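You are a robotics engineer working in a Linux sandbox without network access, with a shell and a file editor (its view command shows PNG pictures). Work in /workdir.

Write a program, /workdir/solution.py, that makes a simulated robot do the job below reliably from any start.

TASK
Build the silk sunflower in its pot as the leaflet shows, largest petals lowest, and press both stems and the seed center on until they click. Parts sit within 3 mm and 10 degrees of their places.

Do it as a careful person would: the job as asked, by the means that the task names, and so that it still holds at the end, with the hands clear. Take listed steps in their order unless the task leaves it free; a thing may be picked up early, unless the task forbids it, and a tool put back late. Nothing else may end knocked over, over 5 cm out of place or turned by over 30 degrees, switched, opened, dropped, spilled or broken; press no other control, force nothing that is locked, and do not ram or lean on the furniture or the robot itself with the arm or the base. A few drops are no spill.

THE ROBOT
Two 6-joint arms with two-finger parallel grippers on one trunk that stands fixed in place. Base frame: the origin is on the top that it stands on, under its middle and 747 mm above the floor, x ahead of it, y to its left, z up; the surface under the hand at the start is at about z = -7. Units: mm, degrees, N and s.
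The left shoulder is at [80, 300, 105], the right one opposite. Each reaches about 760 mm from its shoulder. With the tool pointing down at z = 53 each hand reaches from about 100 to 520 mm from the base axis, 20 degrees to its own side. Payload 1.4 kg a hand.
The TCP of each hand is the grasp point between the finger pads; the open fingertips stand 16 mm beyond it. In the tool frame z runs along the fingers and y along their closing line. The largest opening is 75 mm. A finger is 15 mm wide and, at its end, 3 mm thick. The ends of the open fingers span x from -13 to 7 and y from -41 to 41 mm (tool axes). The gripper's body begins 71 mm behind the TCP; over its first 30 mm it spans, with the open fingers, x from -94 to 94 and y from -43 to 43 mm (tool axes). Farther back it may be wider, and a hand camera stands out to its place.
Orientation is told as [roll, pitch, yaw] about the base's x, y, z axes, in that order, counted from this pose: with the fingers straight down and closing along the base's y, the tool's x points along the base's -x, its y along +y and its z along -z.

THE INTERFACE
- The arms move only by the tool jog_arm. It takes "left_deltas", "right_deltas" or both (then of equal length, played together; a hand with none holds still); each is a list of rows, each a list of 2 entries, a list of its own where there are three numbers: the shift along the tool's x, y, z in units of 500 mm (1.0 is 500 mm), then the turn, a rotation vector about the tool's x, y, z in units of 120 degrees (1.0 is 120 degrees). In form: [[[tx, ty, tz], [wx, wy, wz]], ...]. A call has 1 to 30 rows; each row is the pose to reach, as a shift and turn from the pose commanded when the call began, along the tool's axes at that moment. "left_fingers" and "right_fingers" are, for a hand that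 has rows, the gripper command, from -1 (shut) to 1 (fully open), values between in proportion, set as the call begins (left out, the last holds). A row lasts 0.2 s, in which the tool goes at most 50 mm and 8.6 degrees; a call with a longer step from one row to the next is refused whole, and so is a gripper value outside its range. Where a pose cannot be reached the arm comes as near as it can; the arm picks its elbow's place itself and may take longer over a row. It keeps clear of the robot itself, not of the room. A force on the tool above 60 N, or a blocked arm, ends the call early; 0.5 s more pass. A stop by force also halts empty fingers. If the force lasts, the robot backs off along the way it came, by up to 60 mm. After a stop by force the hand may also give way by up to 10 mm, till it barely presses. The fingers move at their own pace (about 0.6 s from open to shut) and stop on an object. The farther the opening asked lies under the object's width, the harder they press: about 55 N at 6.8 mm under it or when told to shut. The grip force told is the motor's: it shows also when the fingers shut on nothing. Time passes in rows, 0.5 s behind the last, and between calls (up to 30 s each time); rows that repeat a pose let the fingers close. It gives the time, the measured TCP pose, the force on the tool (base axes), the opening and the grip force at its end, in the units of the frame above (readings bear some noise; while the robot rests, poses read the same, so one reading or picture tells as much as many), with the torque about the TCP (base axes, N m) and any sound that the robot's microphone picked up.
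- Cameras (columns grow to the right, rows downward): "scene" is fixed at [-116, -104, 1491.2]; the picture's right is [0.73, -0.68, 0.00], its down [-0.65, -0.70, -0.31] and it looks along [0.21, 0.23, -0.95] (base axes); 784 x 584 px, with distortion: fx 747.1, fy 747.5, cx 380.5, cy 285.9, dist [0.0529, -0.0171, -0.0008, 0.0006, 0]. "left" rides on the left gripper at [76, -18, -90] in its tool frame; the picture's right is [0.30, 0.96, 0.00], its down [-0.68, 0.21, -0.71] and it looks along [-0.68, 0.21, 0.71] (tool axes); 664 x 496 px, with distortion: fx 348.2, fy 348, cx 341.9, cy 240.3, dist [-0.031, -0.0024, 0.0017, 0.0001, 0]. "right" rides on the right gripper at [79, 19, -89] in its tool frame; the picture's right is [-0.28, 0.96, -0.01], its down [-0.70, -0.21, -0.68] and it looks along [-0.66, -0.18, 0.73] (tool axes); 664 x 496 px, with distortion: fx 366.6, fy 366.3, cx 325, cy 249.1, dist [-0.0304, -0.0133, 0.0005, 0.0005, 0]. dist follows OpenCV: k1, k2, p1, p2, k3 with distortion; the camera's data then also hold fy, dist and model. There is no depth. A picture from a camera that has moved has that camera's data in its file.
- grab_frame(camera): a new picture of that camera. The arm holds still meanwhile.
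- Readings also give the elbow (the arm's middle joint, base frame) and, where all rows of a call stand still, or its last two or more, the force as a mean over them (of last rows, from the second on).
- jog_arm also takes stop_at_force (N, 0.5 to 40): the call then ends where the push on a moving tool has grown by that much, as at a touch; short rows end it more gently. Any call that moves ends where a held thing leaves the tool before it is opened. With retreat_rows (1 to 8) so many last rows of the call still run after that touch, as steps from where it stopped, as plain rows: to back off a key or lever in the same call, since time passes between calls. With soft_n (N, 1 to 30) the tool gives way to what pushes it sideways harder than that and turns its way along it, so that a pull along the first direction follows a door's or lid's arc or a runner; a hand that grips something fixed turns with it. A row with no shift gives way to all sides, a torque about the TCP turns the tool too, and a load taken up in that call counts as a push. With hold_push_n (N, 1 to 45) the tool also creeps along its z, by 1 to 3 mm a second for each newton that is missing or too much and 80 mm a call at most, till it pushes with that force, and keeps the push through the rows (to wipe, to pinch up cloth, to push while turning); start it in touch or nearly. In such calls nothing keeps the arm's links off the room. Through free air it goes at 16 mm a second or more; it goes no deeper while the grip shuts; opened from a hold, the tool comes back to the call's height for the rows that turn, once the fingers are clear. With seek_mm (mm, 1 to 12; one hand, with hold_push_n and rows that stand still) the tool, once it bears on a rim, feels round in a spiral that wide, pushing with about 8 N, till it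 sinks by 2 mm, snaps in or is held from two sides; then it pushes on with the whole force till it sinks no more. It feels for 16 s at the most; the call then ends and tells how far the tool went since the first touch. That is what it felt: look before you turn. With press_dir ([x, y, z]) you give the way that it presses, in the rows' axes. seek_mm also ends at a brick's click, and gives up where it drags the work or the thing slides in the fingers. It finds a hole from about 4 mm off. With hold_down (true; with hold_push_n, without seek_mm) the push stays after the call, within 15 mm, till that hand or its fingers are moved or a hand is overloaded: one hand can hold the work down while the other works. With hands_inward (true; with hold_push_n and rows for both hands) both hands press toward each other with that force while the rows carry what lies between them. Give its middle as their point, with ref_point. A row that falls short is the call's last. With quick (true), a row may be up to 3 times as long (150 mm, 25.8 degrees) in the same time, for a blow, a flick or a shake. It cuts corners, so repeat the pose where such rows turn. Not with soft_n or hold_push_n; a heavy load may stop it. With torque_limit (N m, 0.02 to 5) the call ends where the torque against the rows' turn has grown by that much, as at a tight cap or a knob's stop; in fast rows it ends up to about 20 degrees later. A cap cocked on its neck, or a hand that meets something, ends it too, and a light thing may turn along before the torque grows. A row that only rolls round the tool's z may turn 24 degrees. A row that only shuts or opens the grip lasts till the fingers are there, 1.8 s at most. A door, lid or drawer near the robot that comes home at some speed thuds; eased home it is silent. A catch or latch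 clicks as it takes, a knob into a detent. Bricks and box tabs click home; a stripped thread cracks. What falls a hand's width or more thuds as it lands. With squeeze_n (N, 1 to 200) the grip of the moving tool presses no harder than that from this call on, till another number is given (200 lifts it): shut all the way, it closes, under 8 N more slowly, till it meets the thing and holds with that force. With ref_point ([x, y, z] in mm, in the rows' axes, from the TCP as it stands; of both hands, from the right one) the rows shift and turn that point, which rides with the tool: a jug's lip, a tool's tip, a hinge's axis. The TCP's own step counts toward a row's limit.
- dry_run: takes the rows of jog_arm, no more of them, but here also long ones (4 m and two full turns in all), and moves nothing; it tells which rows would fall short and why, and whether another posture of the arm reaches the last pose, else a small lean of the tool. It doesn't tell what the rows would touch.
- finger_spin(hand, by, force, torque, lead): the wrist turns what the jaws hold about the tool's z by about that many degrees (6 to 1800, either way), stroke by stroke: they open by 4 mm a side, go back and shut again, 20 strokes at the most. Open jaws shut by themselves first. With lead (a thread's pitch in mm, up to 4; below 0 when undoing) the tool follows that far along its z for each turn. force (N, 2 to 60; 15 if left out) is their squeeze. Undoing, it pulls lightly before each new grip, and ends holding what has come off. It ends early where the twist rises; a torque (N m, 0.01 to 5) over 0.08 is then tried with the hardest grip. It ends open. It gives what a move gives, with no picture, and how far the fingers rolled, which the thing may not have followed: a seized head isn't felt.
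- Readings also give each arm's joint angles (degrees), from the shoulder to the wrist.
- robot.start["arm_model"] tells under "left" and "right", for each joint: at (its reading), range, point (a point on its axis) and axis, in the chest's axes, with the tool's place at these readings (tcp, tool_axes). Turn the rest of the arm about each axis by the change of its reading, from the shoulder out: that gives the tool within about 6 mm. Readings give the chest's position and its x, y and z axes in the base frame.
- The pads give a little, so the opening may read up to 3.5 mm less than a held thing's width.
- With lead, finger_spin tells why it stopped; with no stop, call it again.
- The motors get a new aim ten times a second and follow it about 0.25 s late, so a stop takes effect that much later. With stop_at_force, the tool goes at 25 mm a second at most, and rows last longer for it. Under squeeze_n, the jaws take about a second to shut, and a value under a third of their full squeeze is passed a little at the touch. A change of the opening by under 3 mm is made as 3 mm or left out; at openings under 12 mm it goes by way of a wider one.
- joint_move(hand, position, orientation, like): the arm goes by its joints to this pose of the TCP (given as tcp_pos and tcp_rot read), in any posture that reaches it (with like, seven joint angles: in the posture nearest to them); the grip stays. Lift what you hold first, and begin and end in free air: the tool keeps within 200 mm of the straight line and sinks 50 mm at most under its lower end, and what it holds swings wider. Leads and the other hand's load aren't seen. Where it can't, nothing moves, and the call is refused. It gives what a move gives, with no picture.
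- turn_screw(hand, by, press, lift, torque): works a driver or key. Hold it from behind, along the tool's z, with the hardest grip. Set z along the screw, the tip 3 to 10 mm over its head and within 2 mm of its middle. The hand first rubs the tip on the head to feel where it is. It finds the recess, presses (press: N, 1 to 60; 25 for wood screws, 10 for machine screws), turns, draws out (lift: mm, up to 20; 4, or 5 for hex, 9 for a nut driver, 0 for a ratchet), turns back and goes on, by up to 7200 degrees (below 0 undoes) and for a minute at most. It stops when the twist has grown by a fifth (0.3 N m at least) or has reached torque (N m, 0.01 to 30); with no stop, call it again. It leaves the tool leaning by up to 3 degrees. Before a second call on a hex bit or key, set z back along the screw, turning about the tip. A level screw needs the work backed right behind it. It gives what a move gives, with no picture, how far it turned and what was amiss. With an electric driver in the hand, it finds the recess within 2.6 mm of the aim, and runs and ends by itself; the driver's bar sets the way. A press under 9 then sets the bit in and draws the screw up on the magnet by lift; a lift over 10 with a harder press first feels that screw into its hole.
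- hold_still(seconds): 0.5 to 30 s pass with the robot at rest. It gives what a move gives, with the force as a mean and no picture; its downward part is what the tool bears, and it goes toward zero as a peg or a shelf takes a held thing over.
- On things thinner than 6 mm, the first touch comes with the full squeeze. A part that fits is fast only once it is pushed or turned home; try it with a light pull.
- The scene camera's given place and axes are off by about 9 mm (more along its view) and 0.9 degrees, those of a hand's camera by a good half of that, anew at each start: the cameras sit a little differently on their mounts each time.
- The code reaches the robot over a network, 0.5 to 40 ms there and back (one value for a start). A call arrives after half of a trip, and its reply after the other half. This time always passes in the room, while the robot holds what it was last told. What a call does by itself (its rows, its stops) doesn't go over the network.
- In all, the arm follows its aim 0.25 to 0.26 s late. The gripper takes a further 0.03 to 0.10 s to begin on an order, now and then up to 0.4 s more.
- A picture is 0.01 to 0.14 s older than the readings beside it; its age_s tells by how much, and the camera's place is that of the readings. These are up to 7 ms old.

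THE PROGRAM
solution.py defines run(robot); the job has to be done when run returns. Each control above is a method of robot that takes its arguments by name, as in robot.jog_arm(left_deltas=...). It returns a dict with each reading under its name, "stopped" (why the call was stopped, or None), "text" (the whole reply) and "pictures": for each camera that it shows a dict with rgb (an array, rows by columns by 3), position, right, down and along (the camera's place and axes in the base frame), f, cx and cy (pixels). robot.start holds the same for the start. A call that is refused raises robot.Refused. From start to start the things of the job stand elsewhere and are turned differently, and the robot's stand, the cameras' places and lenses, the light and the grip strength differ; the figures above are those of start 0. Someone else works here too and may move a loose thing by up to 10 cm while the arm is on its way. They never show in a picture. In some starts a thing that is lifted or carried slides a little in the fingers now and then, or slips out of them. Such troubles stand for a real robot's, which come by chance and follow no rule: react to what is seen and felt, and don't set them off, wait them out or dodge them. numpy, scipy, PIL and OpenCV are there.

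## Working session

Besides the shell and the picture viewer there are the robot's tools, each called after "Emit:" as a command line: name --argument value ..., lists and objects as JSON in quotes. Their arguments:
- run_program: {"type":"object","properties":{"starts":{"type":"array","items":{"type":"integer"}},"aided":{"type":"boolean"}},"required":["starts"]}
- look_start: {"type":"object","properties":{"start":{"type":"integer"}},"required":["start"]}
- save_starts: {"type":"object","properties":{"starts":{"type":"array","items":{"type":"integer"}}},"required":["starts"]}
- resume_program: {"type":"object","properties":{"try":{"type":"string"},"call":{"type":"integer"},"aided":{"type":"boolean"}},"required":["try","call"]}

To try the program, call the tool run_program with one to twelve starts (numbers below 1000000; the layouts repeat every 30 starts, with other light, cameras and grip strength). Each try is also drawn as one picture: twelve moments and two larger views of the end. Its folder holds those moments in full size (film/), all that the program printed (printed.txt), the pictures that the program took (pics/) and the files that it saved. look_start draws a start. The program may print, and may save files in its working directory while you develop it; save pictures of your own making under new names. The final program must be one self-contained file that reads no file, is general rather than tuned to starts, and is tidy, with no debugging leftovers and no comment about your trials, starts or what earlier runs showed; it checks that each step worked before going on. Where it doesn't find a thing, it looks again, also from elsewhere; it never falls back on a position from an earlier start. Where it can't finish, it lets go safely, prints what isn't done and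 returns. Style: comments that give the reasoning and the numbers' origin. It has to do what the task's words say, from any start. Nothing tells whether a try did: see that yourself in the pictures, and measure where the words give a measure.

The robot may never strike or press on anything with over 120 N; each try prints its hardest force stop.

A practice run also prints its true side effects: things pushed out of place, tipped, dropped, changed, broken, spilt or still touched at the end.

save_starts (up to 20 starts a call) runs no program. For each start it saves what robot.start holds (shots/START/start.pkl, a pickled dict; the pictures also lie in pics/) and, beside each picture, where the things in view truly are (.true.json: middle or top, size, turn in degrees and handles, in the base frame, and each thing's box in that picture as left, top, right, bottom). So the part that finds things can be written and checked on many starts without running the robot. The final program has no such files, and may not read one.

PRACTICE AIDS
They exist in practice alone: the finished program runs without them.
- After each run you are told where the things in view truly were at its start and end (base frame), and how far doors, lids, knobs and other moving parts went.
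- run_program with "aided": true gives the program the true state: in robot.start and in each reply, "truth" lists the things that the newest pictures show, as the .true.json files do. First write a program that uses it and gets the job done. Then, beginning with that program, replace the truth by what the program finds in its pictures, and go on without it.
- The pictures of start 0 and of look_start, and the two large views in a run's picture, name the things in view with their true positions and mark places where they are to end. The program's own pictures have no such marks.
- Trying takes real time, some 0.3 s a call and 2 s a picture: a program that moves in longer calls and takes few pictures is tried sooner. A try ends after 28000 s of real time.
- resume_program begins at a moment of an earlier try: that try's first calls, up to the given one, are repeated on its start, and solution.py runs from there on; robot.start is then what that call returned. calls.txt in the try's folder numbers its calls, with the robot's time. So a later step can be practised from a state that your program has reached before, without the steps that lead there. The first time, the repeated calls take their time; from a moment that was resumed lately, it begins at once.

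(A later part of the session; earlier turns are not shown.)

```bash
cd /workdir && cat dev/src/50_view.py dev/src/60_calib.py dev/src/62_edges.py dev/src/64_parts.py
```

```text
# ---------------------------------------------------------------------------------------------
# Pictures
# ---------------------------------------------------------------------------------------------
# A whole finger and its carriage as faces n . (x, y from the pad, z) <= d, to tell what they hide.
FINGER_FACES = [np.array([[0, -1, 0, 0], [0, 0, 1, 15], [1, 0, 0.06, 6.8], [-0.8, 0, 0.6, 14], [0, 0.95, 0.3, 7.2]]),
                np.array([[0, 0, 1, -62], [1, 0, 0, 15], [-1, 0, 0, 100]], float)]


def behind_fingers(eye, points, opening, margin=1.2):
    """Whether the fingers cut the lines from the eye to the points (all in the tool frame)."""
    hidden = np.zeros(points.shape[:-1], bool)
    for sign in (1, -1):
        for faces in FINGER_FACES:
            normals = faces[:, :3] * [1, sign, 1]
            closing = (points - eye) @ normals.T + 1e-9
            share = (faces[:, 3] + margin + faces[:, 1] * opening / 2 - normals @ eye) / closing
            enter, leave = np.where(closing < 0, share, 0).max(-1), np.where(closing > 0, share, 1).min(-1)
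            hidden |= np.maximum(enter, 0) < np.minimum(leave, 1)
    return hidden


def camera_axes(picture):
    u, _, v = np.linalg.svd(np.array([picture["right"], picture["down"], picture["along"]], float).T)
    return u @ v


class View:
    """A picture with its lens and its camera's place; for a hand camera, the calibrated place."""

    def __init__(self, picture, arm=None):
        self.rgb = np.ascontiguousarray(picture["rgb"][..., :3], np.uint8)
        self.smooth = cv2.GaussianBlur(self.rgb.astype(np.float32), (0, 0), 0.6)
        self.focal = np.array([picture["f"], picture.get("fy", picture["f"])], float)
        self.centre = np.array([picture["cx"], picture["cy"]], float)
        self.dist = np.array(picture.get("dist", np.zeros(5)), float)
        self.place, self.axes = np.array(picture["position"], float), camera_axes(picture)
        self.arm = arm
        if arm is not None:
            R = self.axes @ arm.told_mount[1].T
            self.reading = inverse(arm.side, self.place - R @ arm.told_mount[0], R)
            self.play, self.width = arm.play.copy(), arm.width
            self.relocate()

    def relocate(self):
        arm = self.arm
        self.tool = p, R = arm.pose_at(arm.true_joints(self.reading, self.play))
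        self.place, self.axes = p + R @ arm.mount[0], R @ arm.mount[1]

    def bend(self, xy):
        k1, k2, p1, p2, k3 = self.dist
        x, y = xy[..., 0], xy[..., 1]
        r2 = np.minimum(x * x + y * y, 2.5)  # the polynomial folds back far outside the picture
        k = 1 + r2 * (k1 + r2 * (k2 + r2 * k3))
        return np.stack([x * k + 2 * p1 * x * y + p2 * (r2 + 2 * x * x),
                         y * k + 2 * p2 * x * y + p1 * (r2 + 2 * y * y)], -1)

    def pixels(self, points):
        c = (points - self.place) @ self.axes
        return self.bend(c[..., :2] / np.maximum(c[..., 2:], 1e-3 * norm(c)[..., None])) * self.focal + self.centre

    def flat(self, pixels):
        """Where a pinhole camera with unit focal length would show these pixels."""
        seen = (np.asarray(pixels, float) - self.centre) / self.focal
        xy = seen
        for _ in range(6):
            xy = xy + seen - self.bend(xy)
        return xy

    def rays(self, pixels):
        xy = self.flat(pixels)
        return unit(np.concatenate([xy, np.ones_like(xy[..., :1])], -1) @ self.axes.T)

    def on_level(self, pixels, z):
        rays = self.rays(pixels)
        return self.place + rays * ((z - self.place[2]) / np.minimum(rays[..., 2:], -1e-3))

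    def inside(self, pixels, border=2):
        high = np.array(self.rgb.shape[1::-1]) - 1 - border
        return np.all((pixels >= border) & (pixels <= high), -1)

    def shows(self, points):
        """Whether points lie in the picture and are not hidden by this hand's fingers."""
        shown = self.inside(self.pixels(points), 5)
        if self.arm is not None:
            p, R = self.tool
            shown &= ~behind_fingers(self.arm.mount[0], (points - p) @ R, self.width)
        return shown

    def zoom(self, point):
        """Pixels per mm at a point."""
        return self.focal[0] / max((point - self.place) @ self.axes[:, 2], 1.0)


# ---------------------------------------------------------------------------------------------
# Calibration. The readings are off by degrees, the fits are a millimetre wide. So each start
# begins with pictures from many postures; the joint offsets and the cameras' mounts are those
# that make the same specks (leaflet, parts, room) line up in all of them.
# ---------------------------------------------------------------------------------------------
# Spreads of the unknowns: joint offsets, mount shift (mm), mount turn, foot tilt (degrees), sag.
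SPREAD = np.array([0.7, 0.5, 0.5, 2.2, 1.2, 2.7] + [5.0] * 3 + [0.4] * 3 + [0.25] * 2 + [0.008, 0.02, 0.04])
WOBBLE = 0.04  # degrees that a joint is off in one picture alone; now and then it is far more


def speck_tracks(views):
    """Specks seen in three or more views: view numbers, speck numbers, pinhole coordinates."""
    sift = cv2.SIFT_create(1100, contrastThreshold=0.02)
    found = []
    for view in views:
        keys, looks = sift.detectAndCompute(cv2.cvtColor(view.rgb, cv2.COLOR_RGB2GRAY), None)
        if looks is None:
            keys, looks = [], np.ones((0, 128), np.float32)
        pixels = np.array([key.pt for key in keys]).reshape(-1, 2) - 0.25  # SIFT's doubling shifts them
        found.append((view.flat(pixels), np.sqrt(looks / np.maximum(looks.sum(1, keepdims=True), 1))))
    parent = {}

    def root(node):
        while parent.setdefault(node, node) != node:
            node = parent[node]
        return node

    for i, (xy_i, looks_i) in enumerate(found):
        for j, (xy_j, looks_j) in enumerate(found[:i]):
            if min(len(xy_i), len(xy_j)) < 20:
                continue
            apart = np.sqrt(np.maximum(2 - 2 * looks_i @ looks_j.T, 0))
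            best, two = apart.argmin(1), np.partition(apart, 1, axis=1)
            good = (two[:, 0] < 0.75 * two[:, 1]) & (apart.argmin(0)[best] == np.arange(len(best)))
            good &= norm(xy_i - xy_j[best]) > 0.01  # specks on the fingers ride along
            good = np.flatnonzero(good)
            if len(good) < 16:
                continue
            _, agree = cv2.findEssentialMat(xy_i[good], xy_j[best[good]], np.eye(3), cv2.USAC_ACCURATE,
                                            0.999, 0.8 / views[i].focal[0])
            if agree is not None and agree.sum() >= 14:
                for k in good[agree[:, 0] > 0]:
                    parent[root((i, k))] = root((j, best[k]))
    tracks = {}
    for node in parent:
        tracks.setdefault(root(node), []).append(node)
    tracks = [t for t in tracks.values() if len({i for i, _ in t}) == len(t) >= 3]
    if len(tracks) < 100:
        raise Trouble("too few specks to calibrate the arms")
    return (np.array([i for t in tracks for i, _ in t]), np.repeat(np.arange(len(tracks)), list(map(len, tracks))),
            np.array([found[i][0][k] for t in tracks for i, k in t]))


def cross_matrix(v):
    return np.cross(np.eye(3), v[..., None, :])


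def calibrate(arms, views, tracks=None):
    """Bundle adjustment. Sets the arms' offsets and mounts; gives the well-seen specks' places."""
    which, speck, seen = tracks or speck_tracks(views)
    size, count = len(SPREAD), speck[-1] + 1
    owner = np.array([arms.index(view.arm) for view in views])
    readings, plays = np.array([v.reading for v in views]), np.array([v.play for v in views])
    focal = np.array([view.focal[0] for view in views])[which, None]
    columns = np.c_[size * owner[which, None] + np.arange(size), size * len(arms) + 6 * which[:, None] + np.arange(6)]

    def cameras(x):
        places, axes = np.zeros((len(views), 3)), np.zeros((len(views), 3, 3))
        for k, (arm, part) in enumerate(zip(arms, x)):
            arm.offset, arm.tilt = part[:6].copy(), turn(FOOT_TILT + [*part[12:14], 0])
            arm.sag = SAG + [0, *part[14:], 0, 0]
            arm.mount = arm.told_mount[0] + part[6:9], turn(part[9:12]) @ arm.told_mount[1]
            mine = owner == k
            p, R = arm.pose_at(arm.true_joints(readings[mine], plays[mine] + wobble[mine]))
            places[mine], axes[mine] = p + R @ arm.mount[0], R @ arm.mount[1]
        return places, axes

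    def by_speck(values):
        return np.add.reduceat(values, np.searchsorted(speck, np.arange(count)))

    x, wobble = np.zeros((len(arms), size)), np.zeros((len(views), 6))
    places, axes = cameras(x)
    # First guess: the depth along a speck's first ray at which its other rays pass nearest.
    rays = unit(np.einsum("nij,nj->ni", axes[which], np.c_[seen, np.ones(len(seen))]))
    first = np.searchsorted(speck, np.arange(count))
    tries = places[which[first], None] + np.geomspace(150, 5000, 40)[:, None] * rays[first, None]
    misses = by_speck(norm(unit(tries[speck] - places[which, None]) - rays[:, None]))
    points = tries[np.arange(count), misses.argmin(1)]

    for step in range(32):
        moves = []
        for k in range(size):
            nudged = cameras(x + 1e-3 * np.eye(size)[k])
            moves.append(np.c_[nudged[0] - places, np.radians(turn_of(nudged[1] @ axes.transpose(0, 2, 1)))] / 1e-3)
        moves = np.stack(moves, -1)
        sight = points[speck] - places[which]
        c = np.einsum("nji,nj->ni", axes[which], sight)
        depth = np.maximum(c[:, 2:], 30)
        error = (c[:, :2] / depth - seen) * focal
        # Wrong matches lose their say as the tolerance shrinks from 25 px to the specks' own noise.
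        weight = 1 / np.sqrt(1 + (norm(error) / max(0.5, 25 * 0.82 ** step)) ** 2) / 0.6
        lens = np.concatenate([np.tile(np.eye(2), (len(c), 1, 1)), -(c[:, :2] / depth)[..., None]], 2)
        d_point = (weight[:, None] * focal / depth)[..., None] * lens @ axes[which].transpose(0, 2, 1)
        d_own = np.concatenate([-d_point, d_point @ cross_matrix(sight)], 2) @ moves[which]
        d_arms = np.zeros((len(c), 2, x.size + wobble.size))
        np.put_along_axis(d_arms, columns[:, None], np.concatenate([d_own, d_own[..., :6]], 2), 2)
        misfit = (error * weight[:, None])[..., None]
        damping = (3 / norm(points - places.mean(0)))[:, None, None] ** 2 * np.eye(3)
        inverse_point = np.linalg.inv(by_speck(d_point.transpose(0, 2, 1) @ d_point) + damping)
        mixed, pull = by_speck(d_point.transpose(0, 2, 1) @ d_arms), by_speck(d_point.transpose(0, 2, 1) @ misfit)
        # The specks' places are eliminated first (Schur complement), which leaves a small system.
        prior = np.r_[np.tile(SPREAD, len(arms)) ** -2.0, 1 / (WOBBLE ** 2 + wobble.ravel() ** 2 / 4)]
        flat, shared = d_arms.reshape(-1, len(prior)), (inverse_point @ mixed).reshape(-1, len(prior))
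        normal = flat.T @ flat + np.diag(prior) - shared.T @ mixed.reshape(shared.shape)
        slope = flat.T @ misfit.ravel() + prior * np.r_[x.ravel(), wobble.ravel()] - shared.T @ pull.ravel()
        change = -np.linalg.solve(normal, slope)
        points -= (inverse_point @ (pull + mixed @ change[:, None]))[..., 0]
        x += change[:x.size].reshape(x.shape)
        wobble += change[x.size:].reshape(wobble.shape)
        places, axes = cameras(x)

    for view in views:
        view.relocate()
    good = norm(error) < 1.5
    if min(good[owner[which] == k].sum() for k in range(len(arms))) < 300:
        raise Trouble("the pictures do not agree well enough to calibrate the arms")
    spread = np.sqrt(np.trace(inverse_point, axis1=1, axis2=2))
    DEBUG.update(x=x, cov=np.linalg.inv(normal), err=norm(error), which=which, wobble=wobble)
    return points[(by_speck(good.astype(int)) >= 3) & (spread < 5)]


# ---------------------------------------------------------------------------------------------
# Measuring: a model's edges are drawn into the pictures and moved until they lie on real edges.
# ---------------------------------------------------------------------------------------------
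# How much a colour looks like a kind of surface. Only differences across an edge are used, so
# the cameras' colour casts do not matter.
def green(c):
    return (2 * c[..., 1] - c[..., 0] - c[..., 2]) / (c.sum(-1) + 30) * 2


def pure_green(c):
    return (c[..., 1] - c[..., 0]) / (c.sum(-1) + 30) * 4


def red(c):
    return (c[..., 0] - c[..., 1]) / (c.sum(-1) + 30) * 2


def dark(c):
    return -np.log(c.sum(-1) + 30)


class Edges:
    """Points on a model's edges, with a direction that points outward in the picture.

    `tint` tells what the inner side should look like; None stands for any change of colour.
    """

    def __init__(self, points, tangents, outward, tint):
        self.points, self.tangents, self.outward, self.tint = points, tangents, outward, tint

    def keep(self, chosen):
        return Edges(self.points[chosen], self.tangents[chosen], self.outward[chosen], self.tint)

    def drawn(self, view, p, R):
        """Pixels and their outward normals."""
        points = p + self.points @ R.T
        pixels = view.pixels(points)
        normals = unit(view.pixels(points + 0.2 * self.tangents @ R.T) - pixels)[:, ::-1] * [1, -1]
        side = ((view.pixels(points + 0.2 * self.outward @ R.T) - pixels) * normals).sum(1, keepdims=True)
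        return pixels, normals * np.where(side < 0, -1, 1)


def colours_at(view, pixels):
    flat = pixels.reshape(len(pixels), -1, 2).astype(np.float32)
    return cv2.remap(view.smooth, flat, None, cv2.INTER_LINEAR,
                     borderMode=cv2.BORDER_REPLICATE).reshape(pixels.shape[:-1] + (3,))


def edge_strength(view, pixels, normals, tint):
    """From 0 to 1: how clear an edge of the right kind runs through these pixels."""
    inner, before, behind, outer = (colours_at(view, pixels + k * normals) for k in (-2.0, -0.8, 0.8, 2.0))
    step = norm(before - behind) / np.sqrt(before.mean(-1) + behind.mean(-1) + 30)
    strength = step / (step + 1.0)
    if tint is not None:
        strength = strength * np.clip((tint(inner) - tint(outer)) / 0.08, 0, 1)
    return strength * view.inside(pixels, 3)


def best_shift(view, drawn, reach):
    """The shift of the whole drawing (pixels) that puts most of it on edges."""
    best = np.zeros(2)
    for spacing, count in ((2.0, int(reach / 2) + 1), (0.7, 3)):
        steps = np.arange(-count, count + 1) * spacing
        shifts = best + np.stack(np.meshgrid(steps, steps), -1).reshape(-1, 2)
        score = sum(edge_strength(view, pixels[::2, None] + shifts, normals[::2, None], tint).sum(0)
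                    for pixels, normals, tint in drawn)
        best = shifts[np.argmax(score * (1 - 0.1 * (norm(shifts) / reach) ** 2))]
    return best


def nearest_edges(view, pixels, normals, tint, reach):
    """For each point: the way along its normal to the edge (pixels), and that edge's strength."""
    steps = np.arange(-reach - 0.5, reach + 0.6, 0.5)
    spots = pixels[:, None] + steps[:, None] * normals[:, None]
    along = normals[:, None, ::-1] * [1, -1]
    strength = np.mean([edge_strength(view, spots + k * along, normals[:, None], tint) for k in (-1, 0, 1)], 0)
    peak = (strength * (1 - 0.3 * (steps / reach) ** 2))[:, 1:-1].argmax(1) + 1
    a, b, c = (strength[np.arange(len(peak)), peak + k] for k in (-1, 0, 1))
    fine = np.clip(0.5 * (a - c) / np.minimum(a - 2 * b + c, -1e-6), -1, 1)
    return steps[peak] + 0.5 * fine, b * (b >= np.maximum(a, c) - 0.01)


class Fit:
    """Where a model was found: place, axes and size, and the share of its edges that were seen."""

    def __init__(self, p, R, scale, shares=(0.0,), spread=None):
        self.p, self.R, self.scale, self.shares, self.spread = p, R, scale, shares, spread
        self.share = min(shares)

    @property
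    def lean(self):
        return np.degrees(np.arccos(np.clip(self.R[2, 2], -1, 1)))


def fit_model(model, views, p, R, scale, spread, search=0.0, slack=0.35):
    """Fit a model's pose to all views at once.

    `spread` is how far the guess may be off: three shifts (mm) and three turns (degrees) along
    the guess's own axes, and the scale. `search` (mm) first slides the drawing over each picture.
    `slack` (mm) is how far each picture may be off on its own, for the play in the gears.
    """
    def pose(x):
        return p + R @ x[:3], R @ turn(x[3:6]) * (scale + x[6])

    # Behind the pose come, for each view: its shift, and how much blur swells or shrinks things.
    zooms = [view.zoom(p) for view in views]
    spreads = np.r_[np.maximum(spread, 1e-4), np.ravel([[slack * z + 1e-3] * 2 + [0.3] * 2 for z in zooms])]
    x = np.zeros(len(spreads))
    for reach in (4.0, 3.0, 2.0, 2.0, 1.5):
        rows, misfits, weights, shares = [], [], [], []
        here = pose(x)
        for k, view in enumerate(views):
            groups = [edges.keep(view.shows(here[0] + edges.points @ here[1].T))
                      for edges in model.edges(np.linalg.solve(here[1], view.place - here[0]))]
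            groups = [edges for edges in groups if len(edges.points)]
            drawn = [(*edges.drawn(view, *here), edges.tint) for edges in groups]
            own = slice(7 + 4 * k, 11 + 4 * k)
            shift = best_shift(view, drawn, search * zooms[k]) if search and drawn else x[own][:2]
            seen = []
            for edges, (pixels, normals, tint) in zip(groups, drawn):
                way, strength = nearest_edges(view, pixels + shift, normals, tint, reach)
                slope = np.zeros((len(way), len(x)))
                for i in range(7):
                    nudged = pose(x + 1e-3 * np.eye(len(x))[i])
                    slope[:, i] = ((view.pixels(nudged[0] + edges.points @ nudged[1].T) - pixels) * normals).sum(1) * 1e3
                slope[:, own] = np.c_[normals, np.tile([tint is dark, tint is not dark], (len(way), 1))]
                misfit = way + normals @ shift - slope[:, own] @ x[own]
                rows.append(slope)
                misfits.append(misfit)
                weights.append(np.clip((strength - 0.15) / 0.35, 0, 1))
                seen.append((strength > 0.25) & (np.abs(misfit) < 0.9))
            shares.append(np.concatenate(seen).sum() / max(sum(map(len, seen)), 30) if seen else 0.0)
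        if not rows:
            return Fit(p, R, scale)
        slope, misfit, weight = np.vstack(rows), np.concatenate(misfits), np.concatenate(weights)
        change, tolerance = np.zeros(len(x)), np.geomspace(30 if search else reach, 0.35 * reach, 6)
        for limit in tolerance:
            # Neighbouring points share their errors, so each counts as good to about a pixel.
            w = weight / (1 + ((misfit - slope @ change) / limit) ** 2) ** 2
            normal = slope.T @ (w[:, None] * slope) + np.diag(spreads ** -2.0)
            change = np.linalg.solve(normal, slope.T @ (w * misfit) - x / spreads ** 2)
        x, search = x + change, 0.0
    DEBUG.update(fitx=x)
    return Fit(p + R @ x[:3], R @ turn(x[3:6]), scale + x[6], shares, np.sqrt(np.diag(np.linalg.inv(normal))[:7]))


class Round:
    """A turned part: its profile as (radius, height) from the middle of its top, downward."""

    def __init__(self, profile, tint, rims=(), lowest=-np.inf, spacing=1.0):
        self.profile, self.tint, self.spacing = np.array(profile, float), tint, spacing
        self.rims = rims  # circles on its top: radius, height, tint of the inner side, arc (degrees)
        self.lowest = lowest  # the outline is not looked for below this height

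    def above(self, lowest):
        return Round(self.profile, self.tint, self.rims, max(lowest, self.lowest), self.spacing)

    def covers(self, eye, points):
        """Whether the lines from the eye through the points meet the part."""
        tall = np.diff(self.profile[:, 1]) < 0
        (r0, z0), (r1, z1) = self.profile[:-1][tall].T, self.profile[1:][tall].T
        rays = points - eye
        run = rays[:, None, :2] / np.where(np.abs(rays[:, 2]) < 1e-3, 1e-3, rays[:, 2])[:, None, None]
        start, change = eye[:2] + run * (z0 - eye[2])[:, None], run * (z1 - z0)[:, None]
        a, b = (change ** 2).sum(2) - (r1 - r0) ** 2, (start * change).sum(2) - r0 * (r1 - r0)
        c, u = (start ** 2).sum(2) - r0 ** 2, np.clip(-b / np.maximum(a, 1e-9), 0, 1)
        return (np.minimum(np.minimum(c, a + 2 * b + c), (a * u + 2 * b) * u + c) < 0).any(1)

    def circle(self, eye, radius, z, arc=(0, 180)):
        angles = np.linspace(-180, 180, max(int(6.3 * radius / self.spacing), 30), endpoint=False)
        angles = angles[(np.abs(angles) >= arc[0]) & (np.abs(angles) <= arc[1])] + bearing_of(eye)
        return radius * level(angles) + z * UP, level(angles + 90), level(angles)

    def edges(self, eye):
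        parts = [self.circle(eye, r, z)[:2] for r, z in self.profile]
        for (r0, z0), (r1, z1) in zip(self.profile, self.profile[1:]):
            if z0 - z1 > 3:
                cosine = (r0 + (r1 - r0) * (eye[2] - z0) / (z1 - z0)) / max(norm(eye[:2]), 1e-3)
                shares = np.linspace(0, 1, int((z0 - z1) / self.spacing) + 2)[1:-1, None]
                for sign in (1, -1) if abs(cosine) < 1 else ():
                    out = level(bearing_of(eye) + sign * np.degrees(np.arccos(cosine)))
                    top, bottom = r0 * out + z0 * UP, r1 * out + z1 * UP
                    parts.append((top + shares * (bottom - top), np.tile(unit(bottom - top), (len(shares), 1))))
        points, tangents = (np.vstack(column) for column in zip(*parts))
        across = unit(np.cross(tangents, points - eye))
        one, other = self.covers(eye, points + 0.1 * across), self.covers(eye, points - 0.1 * across)
        outline = Edges(points, tangents, np.where(one[:, None], -across, across), self.tint)
        return ([outline.keep((one != other) & (points[:, 2] > self.lowest))]
                + [Edges(*self.circle(eye, r, z, arc), tint) for r, z, tint, arc in self.rims if eye[2] > z + 5])


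# ---------------------------------------------------------------------------------------------
# The parts. Sizes were measured in close pictures and hold for a pot 100 mm wide; the whole kit
# is scaled by one factor, which is measured on the pot. A part's frame has its origin in the
# middle of its top (of the collar or hub, where it has one).
# ---------------------------------------------------------------------------------------------
class Kind:
    def __init__(self, name, model, tall, length, body, width=0.0, depth=0.0, grips=None, marks=None):
        self.name, self.model = name, model
        self.tall = tall  # its top over the table, as it waits
        self.length = length  # from its top to its bottom, along its axis
        self.body = np.array(body, float)  # upright cylinders round it: x, y, radius, low, high
        self.width, self.depth = width, depth  # where it is gripped: diameter, and fingertips below its top
        self.grips = grips  # allowed bearings of the fingers against its own x; None if it is round
        self.marks = marks  # points on it and beside it that tell which way it faces
        self.reach = (norm(self.body[:, :2]) + self.body[:, 2]).max()


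def marks_along(points, aside):
    """Points on a part (weight 1) and beside it (weight -1), for both its mirror halves."""
    on = np.array(points, float)
    marks = np.vstack([np.c_[on, np.ones(len(on))], np.c_[on + aside, -np.ones(len(on))]])
    return marks


ROUND, NEAR_SIDE, FAR_SIDE = (0, 180), (0, 65), (110, 180)


def collar(tint):
    return Round([(11.4, 0), (11.4, -15.2)], tint, [(6.15, 0, dark, ROUND)], spacing=0.7)


HUB = Round([(11.4, 0), (11.4, -9.8)], None, [(4.1, 0, dark, ROUND), (11.4, 0, None, NEAR_SIDE)], spacing=0.7)
POT = Kind("pot", Round([(50, 0), (50, -12)], None, [(46, 0, green, NEAR_SIDE), (45.7, -3, green, FAR_SIDE),
                                                     (10.1, -0.2, pure_green, ROUND)], -6, 2.0),
           66.7, 66.7, [[0, 0, 50, -66.7, 0]])
# The stems are gripped just over their shoulders, so that they cannot slide up under the press.
LOWER = Kind("lower stem", Round([(2.5, 0), (3.8, -2), (3.8, -13.6), (5.65, -15.6), (5.65, -61), (8.5, -61),
                                  (8.5, -67), (4.7, -67), (4.7, -93), (3.2, -95.3)], green),
             101.0, 95.3, [[0, 0, 8.5, -95.3, 0]], 11.3, 58.0)
UPPER = Kind("upper stem", Round([(2.5, 0), (3.7, -2), (3.7, -54), (7.6, -54), (7.6, -90)], green),
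             95.7, 90.0, [[0, 0, 7.6, -90, 0]], 7.4, 51.0)
# The bow's x runs along the loop that is on the right when its tails point at the viewer. It is
# gripped between the loops and above the tails.
BOW = Kind("bow", collar(red), 15.2, 15.2, [[0, -6, 45, -15.2, 0]], 22.8, 8.0, [-10, 0, 10, 170, 180, 190],
           np.vstack([marks_along([[s * (3 + 19 * u), -11 - 30 * u, -10 - 4.5 * u] for u in np.linspace(0.3, 0.9, 7)]
                                  + [[s * x, 0, -8] for x in (15, 18, 42)], [side * 7, side * s * 6, 0])
                      for s in (1, -1) for side in (1, -1)]))
LEAF = Kind("leaf", collar(green), 15.2, 15.2, [[0, 0, 12, -15.2, 0], [48, 0, 28, -15.2, 0], [75, 0, 17, -15.2, -4]],
            22.8, 11.0, [k + half for half in (0, 180) for k in range(-40, 41, 10)],
            np.vstack([marks_along([[x, s * (y - 3), z] for x, y, z in ((35, 23, -5), (40, 25.5, -5), (46, 26.5, -5.5),
                                                                       (53, 25, -6.5), (60, 22, -7.5), (68, 17.5, -9),
                                                                       (75, 13, -11), (83, 7, -13))], [0, s * 6, 0])
                       for s in (1, -1)]))
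CALYX = Kind("calyx", HUB.above(-5), 9.7, 9.5, [[0, 0, 43, -12, -4], [0, 0, 12, -10, 0]], 22.8, 7.0)
LARGE = Kind("large petal ring", HUB, 12.6, 11.4, [[0, 0, 74, -16, -4], [0, 0, 12, -11, 0]], 22.8, 7.5)
MIDDLE = Kind("middle petal ring", HUB, 13.1, 11.4, [[0, 0, 63, -16, -4], [0, 0, 12, -11, 0]], 22.8, 7.5)
SMALL = Kind("small petal ring", HUB, 11.7, 11.4, [[0, 0, 50, -16, -4], [0, 0, 12, -11, 0]], 22.8, 7.5)
SEED = Kind("seed center", Round([(15.3, 0), (21.2, -2), (24.4, -6.5), (24.7, -19.9)], dark, spacing=1.5),
            20.0, 20.0, [[0, 0, 25, -20, 0]], 49.4, 15.0)
RINGS, STEMS = (LARGE, MIDDLE, SMALL), (LOWER, UPPER)


class Thing:
    """A part and where it is, in the base frame or in a tool frame."""

    def __init__(self, kind, p, R, scale):
        self.kind, self.p, self.R, self.scale = kind, p, R, scale
        self.shown = kind.tall - 35.0 if kind in STEMS else kind.length + 1  # how much of it is in sight
        self.lean = 1.5 if kind in STEMS else 0.4  # how far off upright it may stand, degrees

    def moved(self, p, R):
        """The same thing, seen from a frame in which its present frame has the pose p, R."""
        return Thing(self.kind, p + R @ self.p, R @ self.R, self.scale)

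    @property
    def facing(self):
        return bearing_of(self.R[:, 0])

    def on_axis(self, below):
        return self.p - below * self.scale * self.R[:, 2]

    def solids(self):
        return [Post(self.p + self.R @ [x, y, 0], radius, self.p[2] + low, self.p[2] + high)
                for x, y, radius, low, high in self.kind.body * self.scale]

    def balls(self):
        balls = []
        for x, y, radius, low, high in self.kind.body * self.scale:
            size = min(radius, 9.0)
            for z in np.linspace(low + size, high - size, int((high - low) / 12)) if high - low > 24 else [(low + high) / 2]:
                for out in np.arange(radius - size, -0.1, -2 * size):
                    balls += [[*(np.array([x, y, z]) + out * level(a)), size]
                              for a in np.linspace(0, 360, int(3 * out / size) + 1, endpoint=False)]
        balls = np.array(balls)
        return np.c_[self.p + balls[:, :3] @ self.R.T, balls[:, 3]]
```

```bash
cd /workdir && cat dev/src/70_rig.py dev/src/72_look.py dev/src/74_survey.py dev/src/80_pick.py dev/src/85_build.py
```

```text
class Rig:
    """Both arms and what is known of the table."""

    def __init__(self, robot):
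        self.robot, self.rng = robot, np.random.default_rng(0)
        self.table, self.scale = 0.0, 1.0
        self.headroom = 0.0  # how high over the table the arms stay while things on it are unknown
        self.fixed = {}  # solids to keep clear of, by name
        self.loose = []  # the parts that still wait
        self.flower = []  # the pot and the parts on it, from the bottom up
        self.clicks = 0
        self.arms = []
        self.arms = [Arm(self, name) for name in SIDES]

    def note(self, reply):
        for arm in self.arms:
            arm.note(reply)
        heard = reply["text"].partition("heard:")[2]
        self.clicks += "snap" in heard or "click" in heard
        return reply

    def other(self, arm):
        return self.arms[1 - self.arms.index(arm)]

    def use(self, arm):
        """One arm works at a time; the other one rests."""
        other = self.other(arm)
        if norm((other.q - other.rest) * JOINT_STRIDE) > 50:
            other.travel(other.rest)
        return arm

    def solids(self, arm, without=()):
        other = self.other(arm)
        middles, radii = arm_balls(other, other.rest, hand_balls(FULL_OPENING, other.told_mount[0]))
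        return (STAND + [Balls(middles[0], radii + 12)] + list(self.fixed.values())
                + [solid for thing in self.loose + self.flower if thing not in without for solid in thing.solids()])

    def scene(self):
        return View(self.robot.grab_frame(camera="scene")["pictures"]["scene"])


# ---------------------------------------------------------------------------------------------
# Close looks
# ---------------------------------------------------------------------------------------------
GOOD_SHARE = 0.42  # a part in plain sight shows 50 to 90 % of its edges, a wrong place under 25 %


class Missing(Trouble):
    """A thing is not where it was thought to be."""

    def __init__(self, thing):
        super().__init__("the %s is not where it was" % thing.kind.name)
        self.thing = thing


def view_posture(arm, middle, size, distance, elevation, before=(), without=()):
    """A posture whose camera has a free sight of a point, from another side than the views `before`.

    `size` is how far the sight has to be free to its sides and up and down.
    """
    rng, count, (eye, axes) = arm.rig.rng, 3000, arm.mount
    yaws = arm.heading(middle) + rng.uniform(-100, 100, count)
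    R = tool_axes(yaws, rng.uniform(-15, 50, count))
    flat = rng.uniform([-0.8, -0.6], [0.8, 0.4], (count, 2))
    away = distance * rng.uniform(0.9, 1.0 + rng.uniform(0, 1.2, count))
    p = middle - (R @ (eye + away[:, None] * unit(np.c_[flat, np.ones(count)]) @ axes.T)[..., None])[..., 0]
    q, room = arm.solve(p, R)
    places = p + R @ eye
    across = unit(np.cross(middle - places, UP))
    keys = middle + np.stack([a * size[0] * across + b * size[1] * UP for a in (1, -1) for b in (1, 0, -1)], 1)
    local = (keys - p[:, None]) @ R
    seen = (local - eye) @ axes
    good = (room > 4) & np.all(np.abs(seen[..., :2]) < [0.84, 0.62] * seen[..., 2:], (1, 2))
    good &= ~behind_fingers(eye, local, FULL_OPENING if arm.held is None else arm.width, 3.0).any(1)
    slope = np.degrees(np.arcsin(unit(places - middle)[:, 2]))
    score = (-3 * away / distance - np.abs(slope - elevation) / 15 - norm(flat) - np.abs(yaws - arm.heading(middle)) / 90
             - norm((q - arm.q) * JOINT_STRIDE) / 500)
    if before:
        apart = np.array([norm(unit(places - middle) - unit(view.place - middle)) for view in before]).min(0)
        score += 6 * np.minimum(apart, 0.8)
    best = np.flatnonzero(good & (slope > 3))
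    best = best[np.argsort(-score[best])]
    load, solids = arm.load(), arm.rig.solids(arm, without)
    for chunk in np.array_split(best, len(best) // 60 + 1):
        if not len(chunk):
            break
        free = arm.gaps(q[chunk], arm.hand(FULL_OPENING if arm.held is None else 0.0)) > 16
        rays = unit(local[chunk] - eye)
        past = norm(np.cross(rays[:, :, None], load[:, :3] - eye)) - load[:, 3] - 3
        free &= np.all((past > 0) | (rays @ (load[:, :3] - eye).T < 0), (1, 2))
        shares = np.linspace(0.05, 0.95, 19)[:, None, None]
        sight = keys[chunk][:, None, [1, 4]] * (1 - shares) + places[chunk][:, None, None] * shares
        free &= np.min([solid.distance(sight).min((1, 2)) for solid in solids], 0) > 0
        if free.any():
            return q[chunk[free.argmax()]]
    raise Trouble("no place to look from")


def fit_thing(thing, views, search, loose=5.0, sizing=0.0):
    spread = [loose, loose, loose, thing.lean, thing.lean, 0, sizing]
    upright = turn([0, 0, thing.facing])
    return fit_model(thing.kind.model.above(-thing.shown), views, thing.p, upright, thing.scale, spread, search)


def facing_in(thing, views, around=180.0):
    """The turn about its axis (degrees) that best lays a leaf's or the bow's marks on its colour."""
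    turns = np.arange(-around, around + 0.5, 1.0)
    marks = thing.kind.marks
    points = thing.p + thing.scale * marks[:, :3] @ (thing.R @ turn(np.multiply.outer(turns, UP))).transpose(0, 2, 1)
    score = 0.0
    for view in views:
        coloured = np.clip(thing.kind.model.tint(colours_at(view, view.pixels(points))) / 0.15 - 0.7, 0, 1)
        score = score + ((coloured - 0.5) * view.shows(points) * marks[:, 3]).sum(1)
    return turns[np.argmax(ndimage.gaussian_filter1d(score, 1.5))]


def measure(arm, thing, count=2, sizing=0.0):
    """Look at a thing from `count` sides and put it where the pictures show it."""
    rig, kind = arm.rig, thing.kind
    half = min(thing.shown, 60.0) / 2 if kind is not POT else 4.0
    size = (45.0 if kind is POT else 26.0 if kind is SEED else 14.0), half + 3
    distance = 165.0 if kind is POT else 140.0
    tried, good = [], []
    while len(good) < count:
        if len(tried) - len(good) >= (3 if good else 2):
            raise Missing(thing)
        q = view_posture(arm, thing.on_axis(half), size, distance, 25.0 if kind in STEMS else 45.0, tried, [thing])
        arm.travel(q, FULL_OPENING if arm.held is None else None)
        tried.append(arm.look())
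        fit = fit_thing(thing, good + tried[-1:], 8.0 if good else 18.0, sizing=sizing)
        if fit.share > GOOD_SHARE:
            good.append(tried[-1])
            thing.p, thing.R, thing.scale = fit.p, fit.R, fit.scale
    if kind.marks is not None:
        thing.R = thing.R @ turn([0, 0, facing_in(thing, good)])
    return good


# ---------------------------------------------------------------------------------------------
# Looking the table over from above
# ---------------------------------------------------------------------------------------------
def high_postures(arm):
    """Many safe postures well over the table, with their cameras' places and tool axes."""
    rng, count = arm.rig.rng, 6000
    headings = rng.uniform(-105, 105, count)
    p = arm.foot + level(headings) * rng.uniform(130, 450, (count, 1)) + rng.uniform(150, 350, (count, 1)) * UP
    R = tool_axes(headings + rng.uniform(-85, 85, count), rng.uniform(-25, 50, count))
    R = R @ turn(rng.uniform([-20, 0, -30], [20, 0, 30], (count, 3)))
    q, room = arm.solve(p, R)
    good = np.flatnonzero((room > 6) & upright_enough(q))
    good = good[np.concatenate([arm.gaps(q[chunk], arm.hand()) > 38 for chunk in np.array_split(good, 10)])]
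    return q[good], p[good], R[good]


def sight_of(arm, p, R, points):
    """From 0 to 1: how well a hand camera sees points from each tool pose. Near and steep is best."""
    eye, axes = arm.mount
    local = (points - p[:, None]) @ R
    seen = (local - eye) @ axes
    shown = np.all(np.abs(seen[..., :2]) < [0.78, 0.58] * seen[..., 2:], -1)
    shown[shown] = ~behind_fingers(eye, local[shown], FULL_OPENING, 6.0)
    height = (p + R @ eye)[:, None, 2] - points[:, 2]
    return shown * (height / norm(seen)) ** 2 * np.minimum(350 / norm(seen), 1)


def covering_postures(arm, cells, count):
    """Postures that, between them, show each cell of the table well and from different places."""
    q, p, R = (column[:500] for column in high_postures(arm))
    sight, chosen = sight_of(arm, p, R, cells), []
    for _ in range(count):
        gain = sight @ np.exp(-2.5 * sight[chosen].sum(0))
        apart = norm(p[:, None] - p[chosen]).min(1, initial=120.0)
        chosen.append(np.argmax(gain * apart))
    return list(q[chosen])


def varied_postures(arm, middle, count):
    """Postures that all look toward one place, with the joints as different as can be."""
    q, p, R = high_postures(arm)
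    toward = (unit(middle - p - R @ arm.mount[0]) * (R @ arm.mount[1][:, 2])).sum(1)
    q, chosen = q[toward > np.cos(np.radians(33))][:6 * count], [0]
    while len(chosen) < count:
        chosen.append(norm(q[:, None] - q[chosen]).min(1).argmax())
    return list(q[chosen])


def look_from(arm, postures):
    views = []
    while postures:
        nearest = np.argmin([norm((q - arm.q) * JOINT_STRIDE) for q in postures])
        arm.travel(postures.pop(nearest), margin=35)
        views.append(arm.look())
    return views


def table_cells(arm, middle=None, radius=0.0):
    """Points on the table that this arm can reach; if a middle is given, those round it."""
    step = 70 if middle is None else 45
    cells = np.array([[x, y, 0.0] for x in range(-90, 780, step) for y in range(-1000, 1001, step)])
    cells = cells[(norm(cells - arm.foot) < 700) & (norm(cells - arm.foot) > 110)]
    return cells[arm.side * cells[:, 1] > -150] if middle is None else cells[norm((cells - middle)[:, :2]) < radius]


def first_look(rig):
    """Take the pictures for the calibration, and scene pictures with the arms in different places.

    Nothing is known yet, so the table counts as full: things up to 115 mm high anywhere, and the
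    leaflet leaning back from about the hands' starting line.
    """
    rig.headroom = 115.0
    rig.fixed["leaflet"] = Box([600, -100, 55], turn([0, 22, 0]), [185, 560, 165])
    views, scenes = [], [rig.scene()]
    for arm in rig.arms:
        p, _ = arm.pose
        arm.line(p - 60 * level(arm.heading(p)) + 50 * UP, tool_axes(arm.heading(p), 10))
        arm.travel(arm.rest)
    for arm in rig.arms:
        scenes.append(rig.scene())
        views += look_from(rig.use(arm), varied_postures(arm, np.array([570.0, -70, 120]), 16))
    return views, scenes + [rig.scene()]


# ---------------------------------------------------------------------------------------------
# Gripping. The closing line is always level. The arm reaches high or far only with its fingers
# leaning forward, and a part keeps that lean from the table to the flower.
# ---------------------------------------------------------------------------------------------
LEANS, BEARINGS = np.arange(0.0, 51, 5), np.arange(0.0, 360, 10)
TIP_CORNER = np.array([5.9, 0.0, 15.5])  # the lowest corner of a leaning fingertip
SPARE_OPENING = 16.0
HARD_PRESS = 42.0  # N; push fits take up to 38


def grip_pose(thing, yaw, lean):
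    """The tool pose that has the thing's axis on the pads, a little ahead of their lowest corner."""
    R = tool_axes(yaw, lean)
    corner = thing.on_axis(thing.kind.depth) - level(yaw) * (5.9 - np.asarray(lean)[..., None] / 12)
    return corner - R @ TIP_CORNER, R


def strongest_press(arm, q, spot):
    """The force straight down (N) at which the motors' aim would reach a joint stop."""
    offsets, motors = push_offsets(arm.side, q, spot, -UP) + 1e-9, arm.reading_for(q)
    return ((np.where(offsets > 0, RANGES[:, 1], RANGES[:, 0]) - motors) / offsets).min(-1)


def ease(arm, thing, rise, without, pressing=False):
    """For each lean and bearing, how well the arm holds the thing there and `rise` higher; good if > 0."""
    leans, yaws = (a.ravel() for a in np.meshgrid(LEANS, BEARINGS + thing.facing, indexing="ij"))
    p, R = grip_pose(thing, yaws, leans)
    q, room = zip(*(arm.solve(p + z * UP, R) for z in (0, rise / 2, rise)))
    score = np.minimum(np.min(room, 0) - 2.5, 8.0)
    hand = hand_balls(thing.kind.width + SPARE_OPENING, arm.told_mount[0])
    for postures in q:
        open_ = np.flatnonzero(score > 0)
        if len(open_):
            score[open_] = np.minimum(score[open_], (arm.gaps(postures[open_], hand, without) - SAFE_GAP) * 2)
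    # Upright fingers straight ahead of the arm are stiffest and best calibrated.
    score *= 1 - 0.3 * np.abs(wrap(yaws - arm.heading(thing.p))) / 180 - 0.3 * np.abs(leans - 15) / 35
    if pressing:
        spot = ((thing.p - p)[:, None] @ R)[:, 0]
        score *= np.clip(strongest_press(arm, q[0], spot) / HARD_PRESS, 0.1, 1)
    return score.reshape(len(LEANS), len(BEARINGS))


def best_grip(kind, here, there):
    """From two tables of ease: the score, the lean, and the bearings at the two places."""
    if kind.grips is None:
        both = np.minimum(here.max(1), there.max(1))
        row = both.argmax()
        return both[row], LEANS[row], BEARINGS[here[row].argmax()], BEARINGS[there[row].argmax()]
    both = np.where(np.isin(BEARINGS, np.mod(kind.grips, 360)), np.minimum(here, there), -1.0)
    row, column = np.unravel_index(both.argmax(), both.shape)
    return both[row, column], LEANS[row], BEARINGS[column], BEARINGS[column]


def lift_for(kind):
    """How far a thing is lifted straight up: a stem has to leave its 29 mm hole in the block."""
    return 42.0 if kind in STEMS else 35.0


def pick(arm, thing, yaw, lean):
    rig, kind = arm.rig, thing.kind
    width = kind.width * thing.scale
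    p, R = grip_pose(thing, yaw, lean)
    arm.travel(arm.reach(p + lift_for(kind) * UP, R), width + 2 * SPARE_OPENING, without=[thing] * (kind in STEMS))
    for height in (lift_for(kind), 0.0):
        # It may have been moved while the hand was on its way, so look once more at each stop.
        spot = R.T @ (thing.p - p)
        if height == 0.0:
            arm.line(p + 14 * UP, R, opening=width + SPARE_OPENING)
            arm.centre(spot, thing.p + 12 * UP, 0.8)
            if not arm.creep(spot, thing.p, 3.0) and arm.point(spot)[2] > thing.p[2] + 2.5:
                arm.line(p + lift_for(kind) * UP, R)
                raise Missing(thing)
        fit = fit_model(kind.model.above(-thing.shown), [arm.look()], thing.p, thing.R, thing.scale,
                        [0.6, 0.6, 0.3, 0.2, 0.2, 0, 0], 3.0)
        if fit.share < 0.3 or norm(fit.p - thing.p) > 2.5:
            arm.line(p + lift_for(kind) * UP, R)
            raise Missing(thing)
    thing.p = fit.p
    arm.fingers(0.0, 200.0 if kind in (LOWER, UPPER, SEED) else 30.0)
    if not -4.5 < arm.width - width < 2.0:
        arm.fingers(width + SPARE_OPENING)
        arm.line(p + lift_for(kind) * UP, R)
        raise Missing(thing)
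    p, R = arm.pose
    rig.loose.remove(thing)
    arm.held = held = thing.moved(-R.T @ p, R.T)
    held.p[1] -= held.on_axis(kind.depth)[1]  # the pads have centred it
    if kind in STEMS:
        arm.creep(held.on_axis(kind.length), thing.on_axis(kind.length) + 32 * thing.R[:, 2], 4.0, 0.5)
    arm.line(p + lift_for(kind) * UP, R)
    check_hold(arm)


def check_hold(arm):
    """See how the part sits in the fingers."""
    held, view = arm.held, arm.look()
    there = held.moved(*view.tool)
    fit = fit_model(held.kind.model, [view], there.p, there.R, held.scale, [0.7, 0.7, 0.7, 1.0, 1.0, 0, 0], 3.0, 0.0)
    if fit.share < 0.25:
        raise Trouble("the %s is not in the fingers as it was" % held.kind.name)
    p, R = view.tool
    held.p, held.R = R.T @ (fit.p - p), R.T @ fit.R


def let_go(arm, rise):
    """Open the fingers and draw the hand straight up; gives the part as it was left."""
    thing = arm.held.moved(*arm.pose)
    arm.fingers(thing.kind.width * thing.scale + SPARE_OPENING)
    arm.held = None
    p, R = arm.pose
    arm.line(p + rise * UP, R)
    return thing


# ---------------------------------------------------------------------------------------------
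# Building
# ---------------------------------------------------------------------------------------------
HOVER = 20.0  # between a part and its peg before the last approach
# How deep the parts that click go over their pegs, or the lower stem into the pot.
CLICK_DEPTH = {LOWER: 28.3, UPPER: 13.6, SEED: 10.0}


def peg_of(rig):
    """What the next part goes onto."""
    return [thing for thing in rig.flower if thing.kind in (POT, *STEMS)][-1]


def seat_of(rig, kind, facing=0.0):
    """The next part as it should sit, and how far it goes down from the top of its peg."""
    peg, below = peg_of(rig), rig.flower[-1]
    if kind in CLICK_DEPTH:
        depth = CLICK_DEPTH[kind]
    elif below is peg:
        depth = 61.0 if peg.kind is LOWER else 54.0  # down to the stem's shoulder
    else:
        depth = (peg.p[2] - below.p[2]) / rig.scale
    return Thing(kind, peg.on_axis(depth - kind.length), turn([0, 0, facing]), rig.scale), depth * rig.scale


def upright_pose(arm, yaw, lean, top):
    """The tool pose near this bearing and lean that holds the part upright with its top at `top`."""
    R = tool_axes(yaw, lean)
    R = swing(R @ arm.held.R[:, 2], UP) @ R
    return top - R @ arm.held.p, R


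def enter(arm, end, mouth, depth):
    """Bring the held part's lower end over a peg's tip (or into a hole) and `depth` past it."""
    rings = [np.zeros(3)] * 2 + [radius * level(a) for radius, step in ((1.3, 90), (2.6, 45))
                                 for a in range(0, 360, step)]
    for aside in rings:
        if arm.creep(end, mouth + aside - depth * UP, 1.5):
            print("   entered", aside.round(1), (arm.point(end) - mouth).round(1), arm.rig.robot.n)
            return
        print("   blocked", aside.round(1), (arm.point(end) - mouth).round(1), arm.rig.robot.n)
        arm.relax()
        arm.creep(end, mouth + aside + 4 * UP, 3.0)
        arm.centre(end, mouth + aside + 4 * UP)
    raise Trouble("the %s does not go on" % arm.held.kind.name)


def press(arm, spot):
    """Push straight down, harder and harder, until it clicks."""
    rig, heard = arm.rig, arm.rig.clicks
    arm.relax()
    for force in np.arange(4.0, HARD_PRESS + 1, 3.0):
        aim = arm.reading + push_offsets(arm.side, arm.q, spot, -force * UP)
        arm.drive([np.clip(aim, RANGES[:, 0], RANGES[:, 1])], 0.5)
        print("   press", force, arm.force.round(1), arm.point(spot).round(1), rig.clicks - heard)
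        if rig.clicks > heard:
            break
    arm.relax()
    return rig.clicks > heard


def add(rig, thing, facing=0.0):
    kind = thing.kind
    seat, depth = seat_of(rig, kind, facing)
    pegs = [part for part in rig.flower if part.kind in STEMS]

    def plan(arm):
        return best_grip(kind, ease(arm, thing, lift_for(kind), [thing]),
                         ease(arm, seat, depth + HOVER, pegs, kind in CLICK_DEPTH))

    arm = rig.use(max(rig.arms, key=lambda a: plan(a)[0]))
    measure(arm, thing)
    score, lean, here, there = plan(arm)
    print(kind.name, arm.name, "score %.1f lean %d" % (score, lean), wrap(here + thing.facing), wrap(there + facing))
    if score <= 0:
        raise Trouble("no grip")
    pick(arm, thing, here + thing.facing, lean)
    peg = peg_of(rig)
    before = peg.p.copy()
    measure(arm, peg)
    print("   peg moved", (peg.p - before).round(2))
    seat, depth = seat_of(rig, kind, facing)
    arm.travel(arm.reach(*upright_pose(arm, there + facing, lean, seat.p + (depth + HOVER) * UP)))
    check_hold(arm)
    end = arm.held.on_axis(kind.length)
    arm.creep(end, peg.p + 5 * UP, 3.0)
    arm.centre(end, peg.p + 4 * UP)
    enter(arm, end, peg.p, 5.0)
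    if kind in (BOW, LEAF):
        enter(arm, end, peg.on_axis(13.6), 5.0)
    goal = seat.on_axis(kind.length)
    arm.creep(end, goal + 6 * UP, 4.0, 0.8)
    done = arm.creep(end, goal - 3 * UP, 2.0, 0.8)
    print("   down", done, (arm.point(end) - goal).round(1), arm.force, "clicks", rig.clicks)
    if kind in CLICK_DEPTH:
        press(arm, end)
        print("   pressed", (arm.point(end) - goal).round(1))
    else:
        arm.relax()
    placed = let_go(arm, depth + HOVER)
    rig.flower.append(placed)
    if kind in STEMS:
        placed.shown, placed.lean = (60.0 if kind is LOWER else 70.0), 0.5
    else:
        placed.lean = 2.0
        peg.shown = (peg.p[2] - placed.p[2]) / rig.scale - 1
    measure(arm, placed)
    print("   sits", (placed.p - seat.p).round(1), "lean %.1f" % np.degrees(np.arccos(placed.R[2, 2])), "facing %.0f" % wrap(placed.facing - facing))
```

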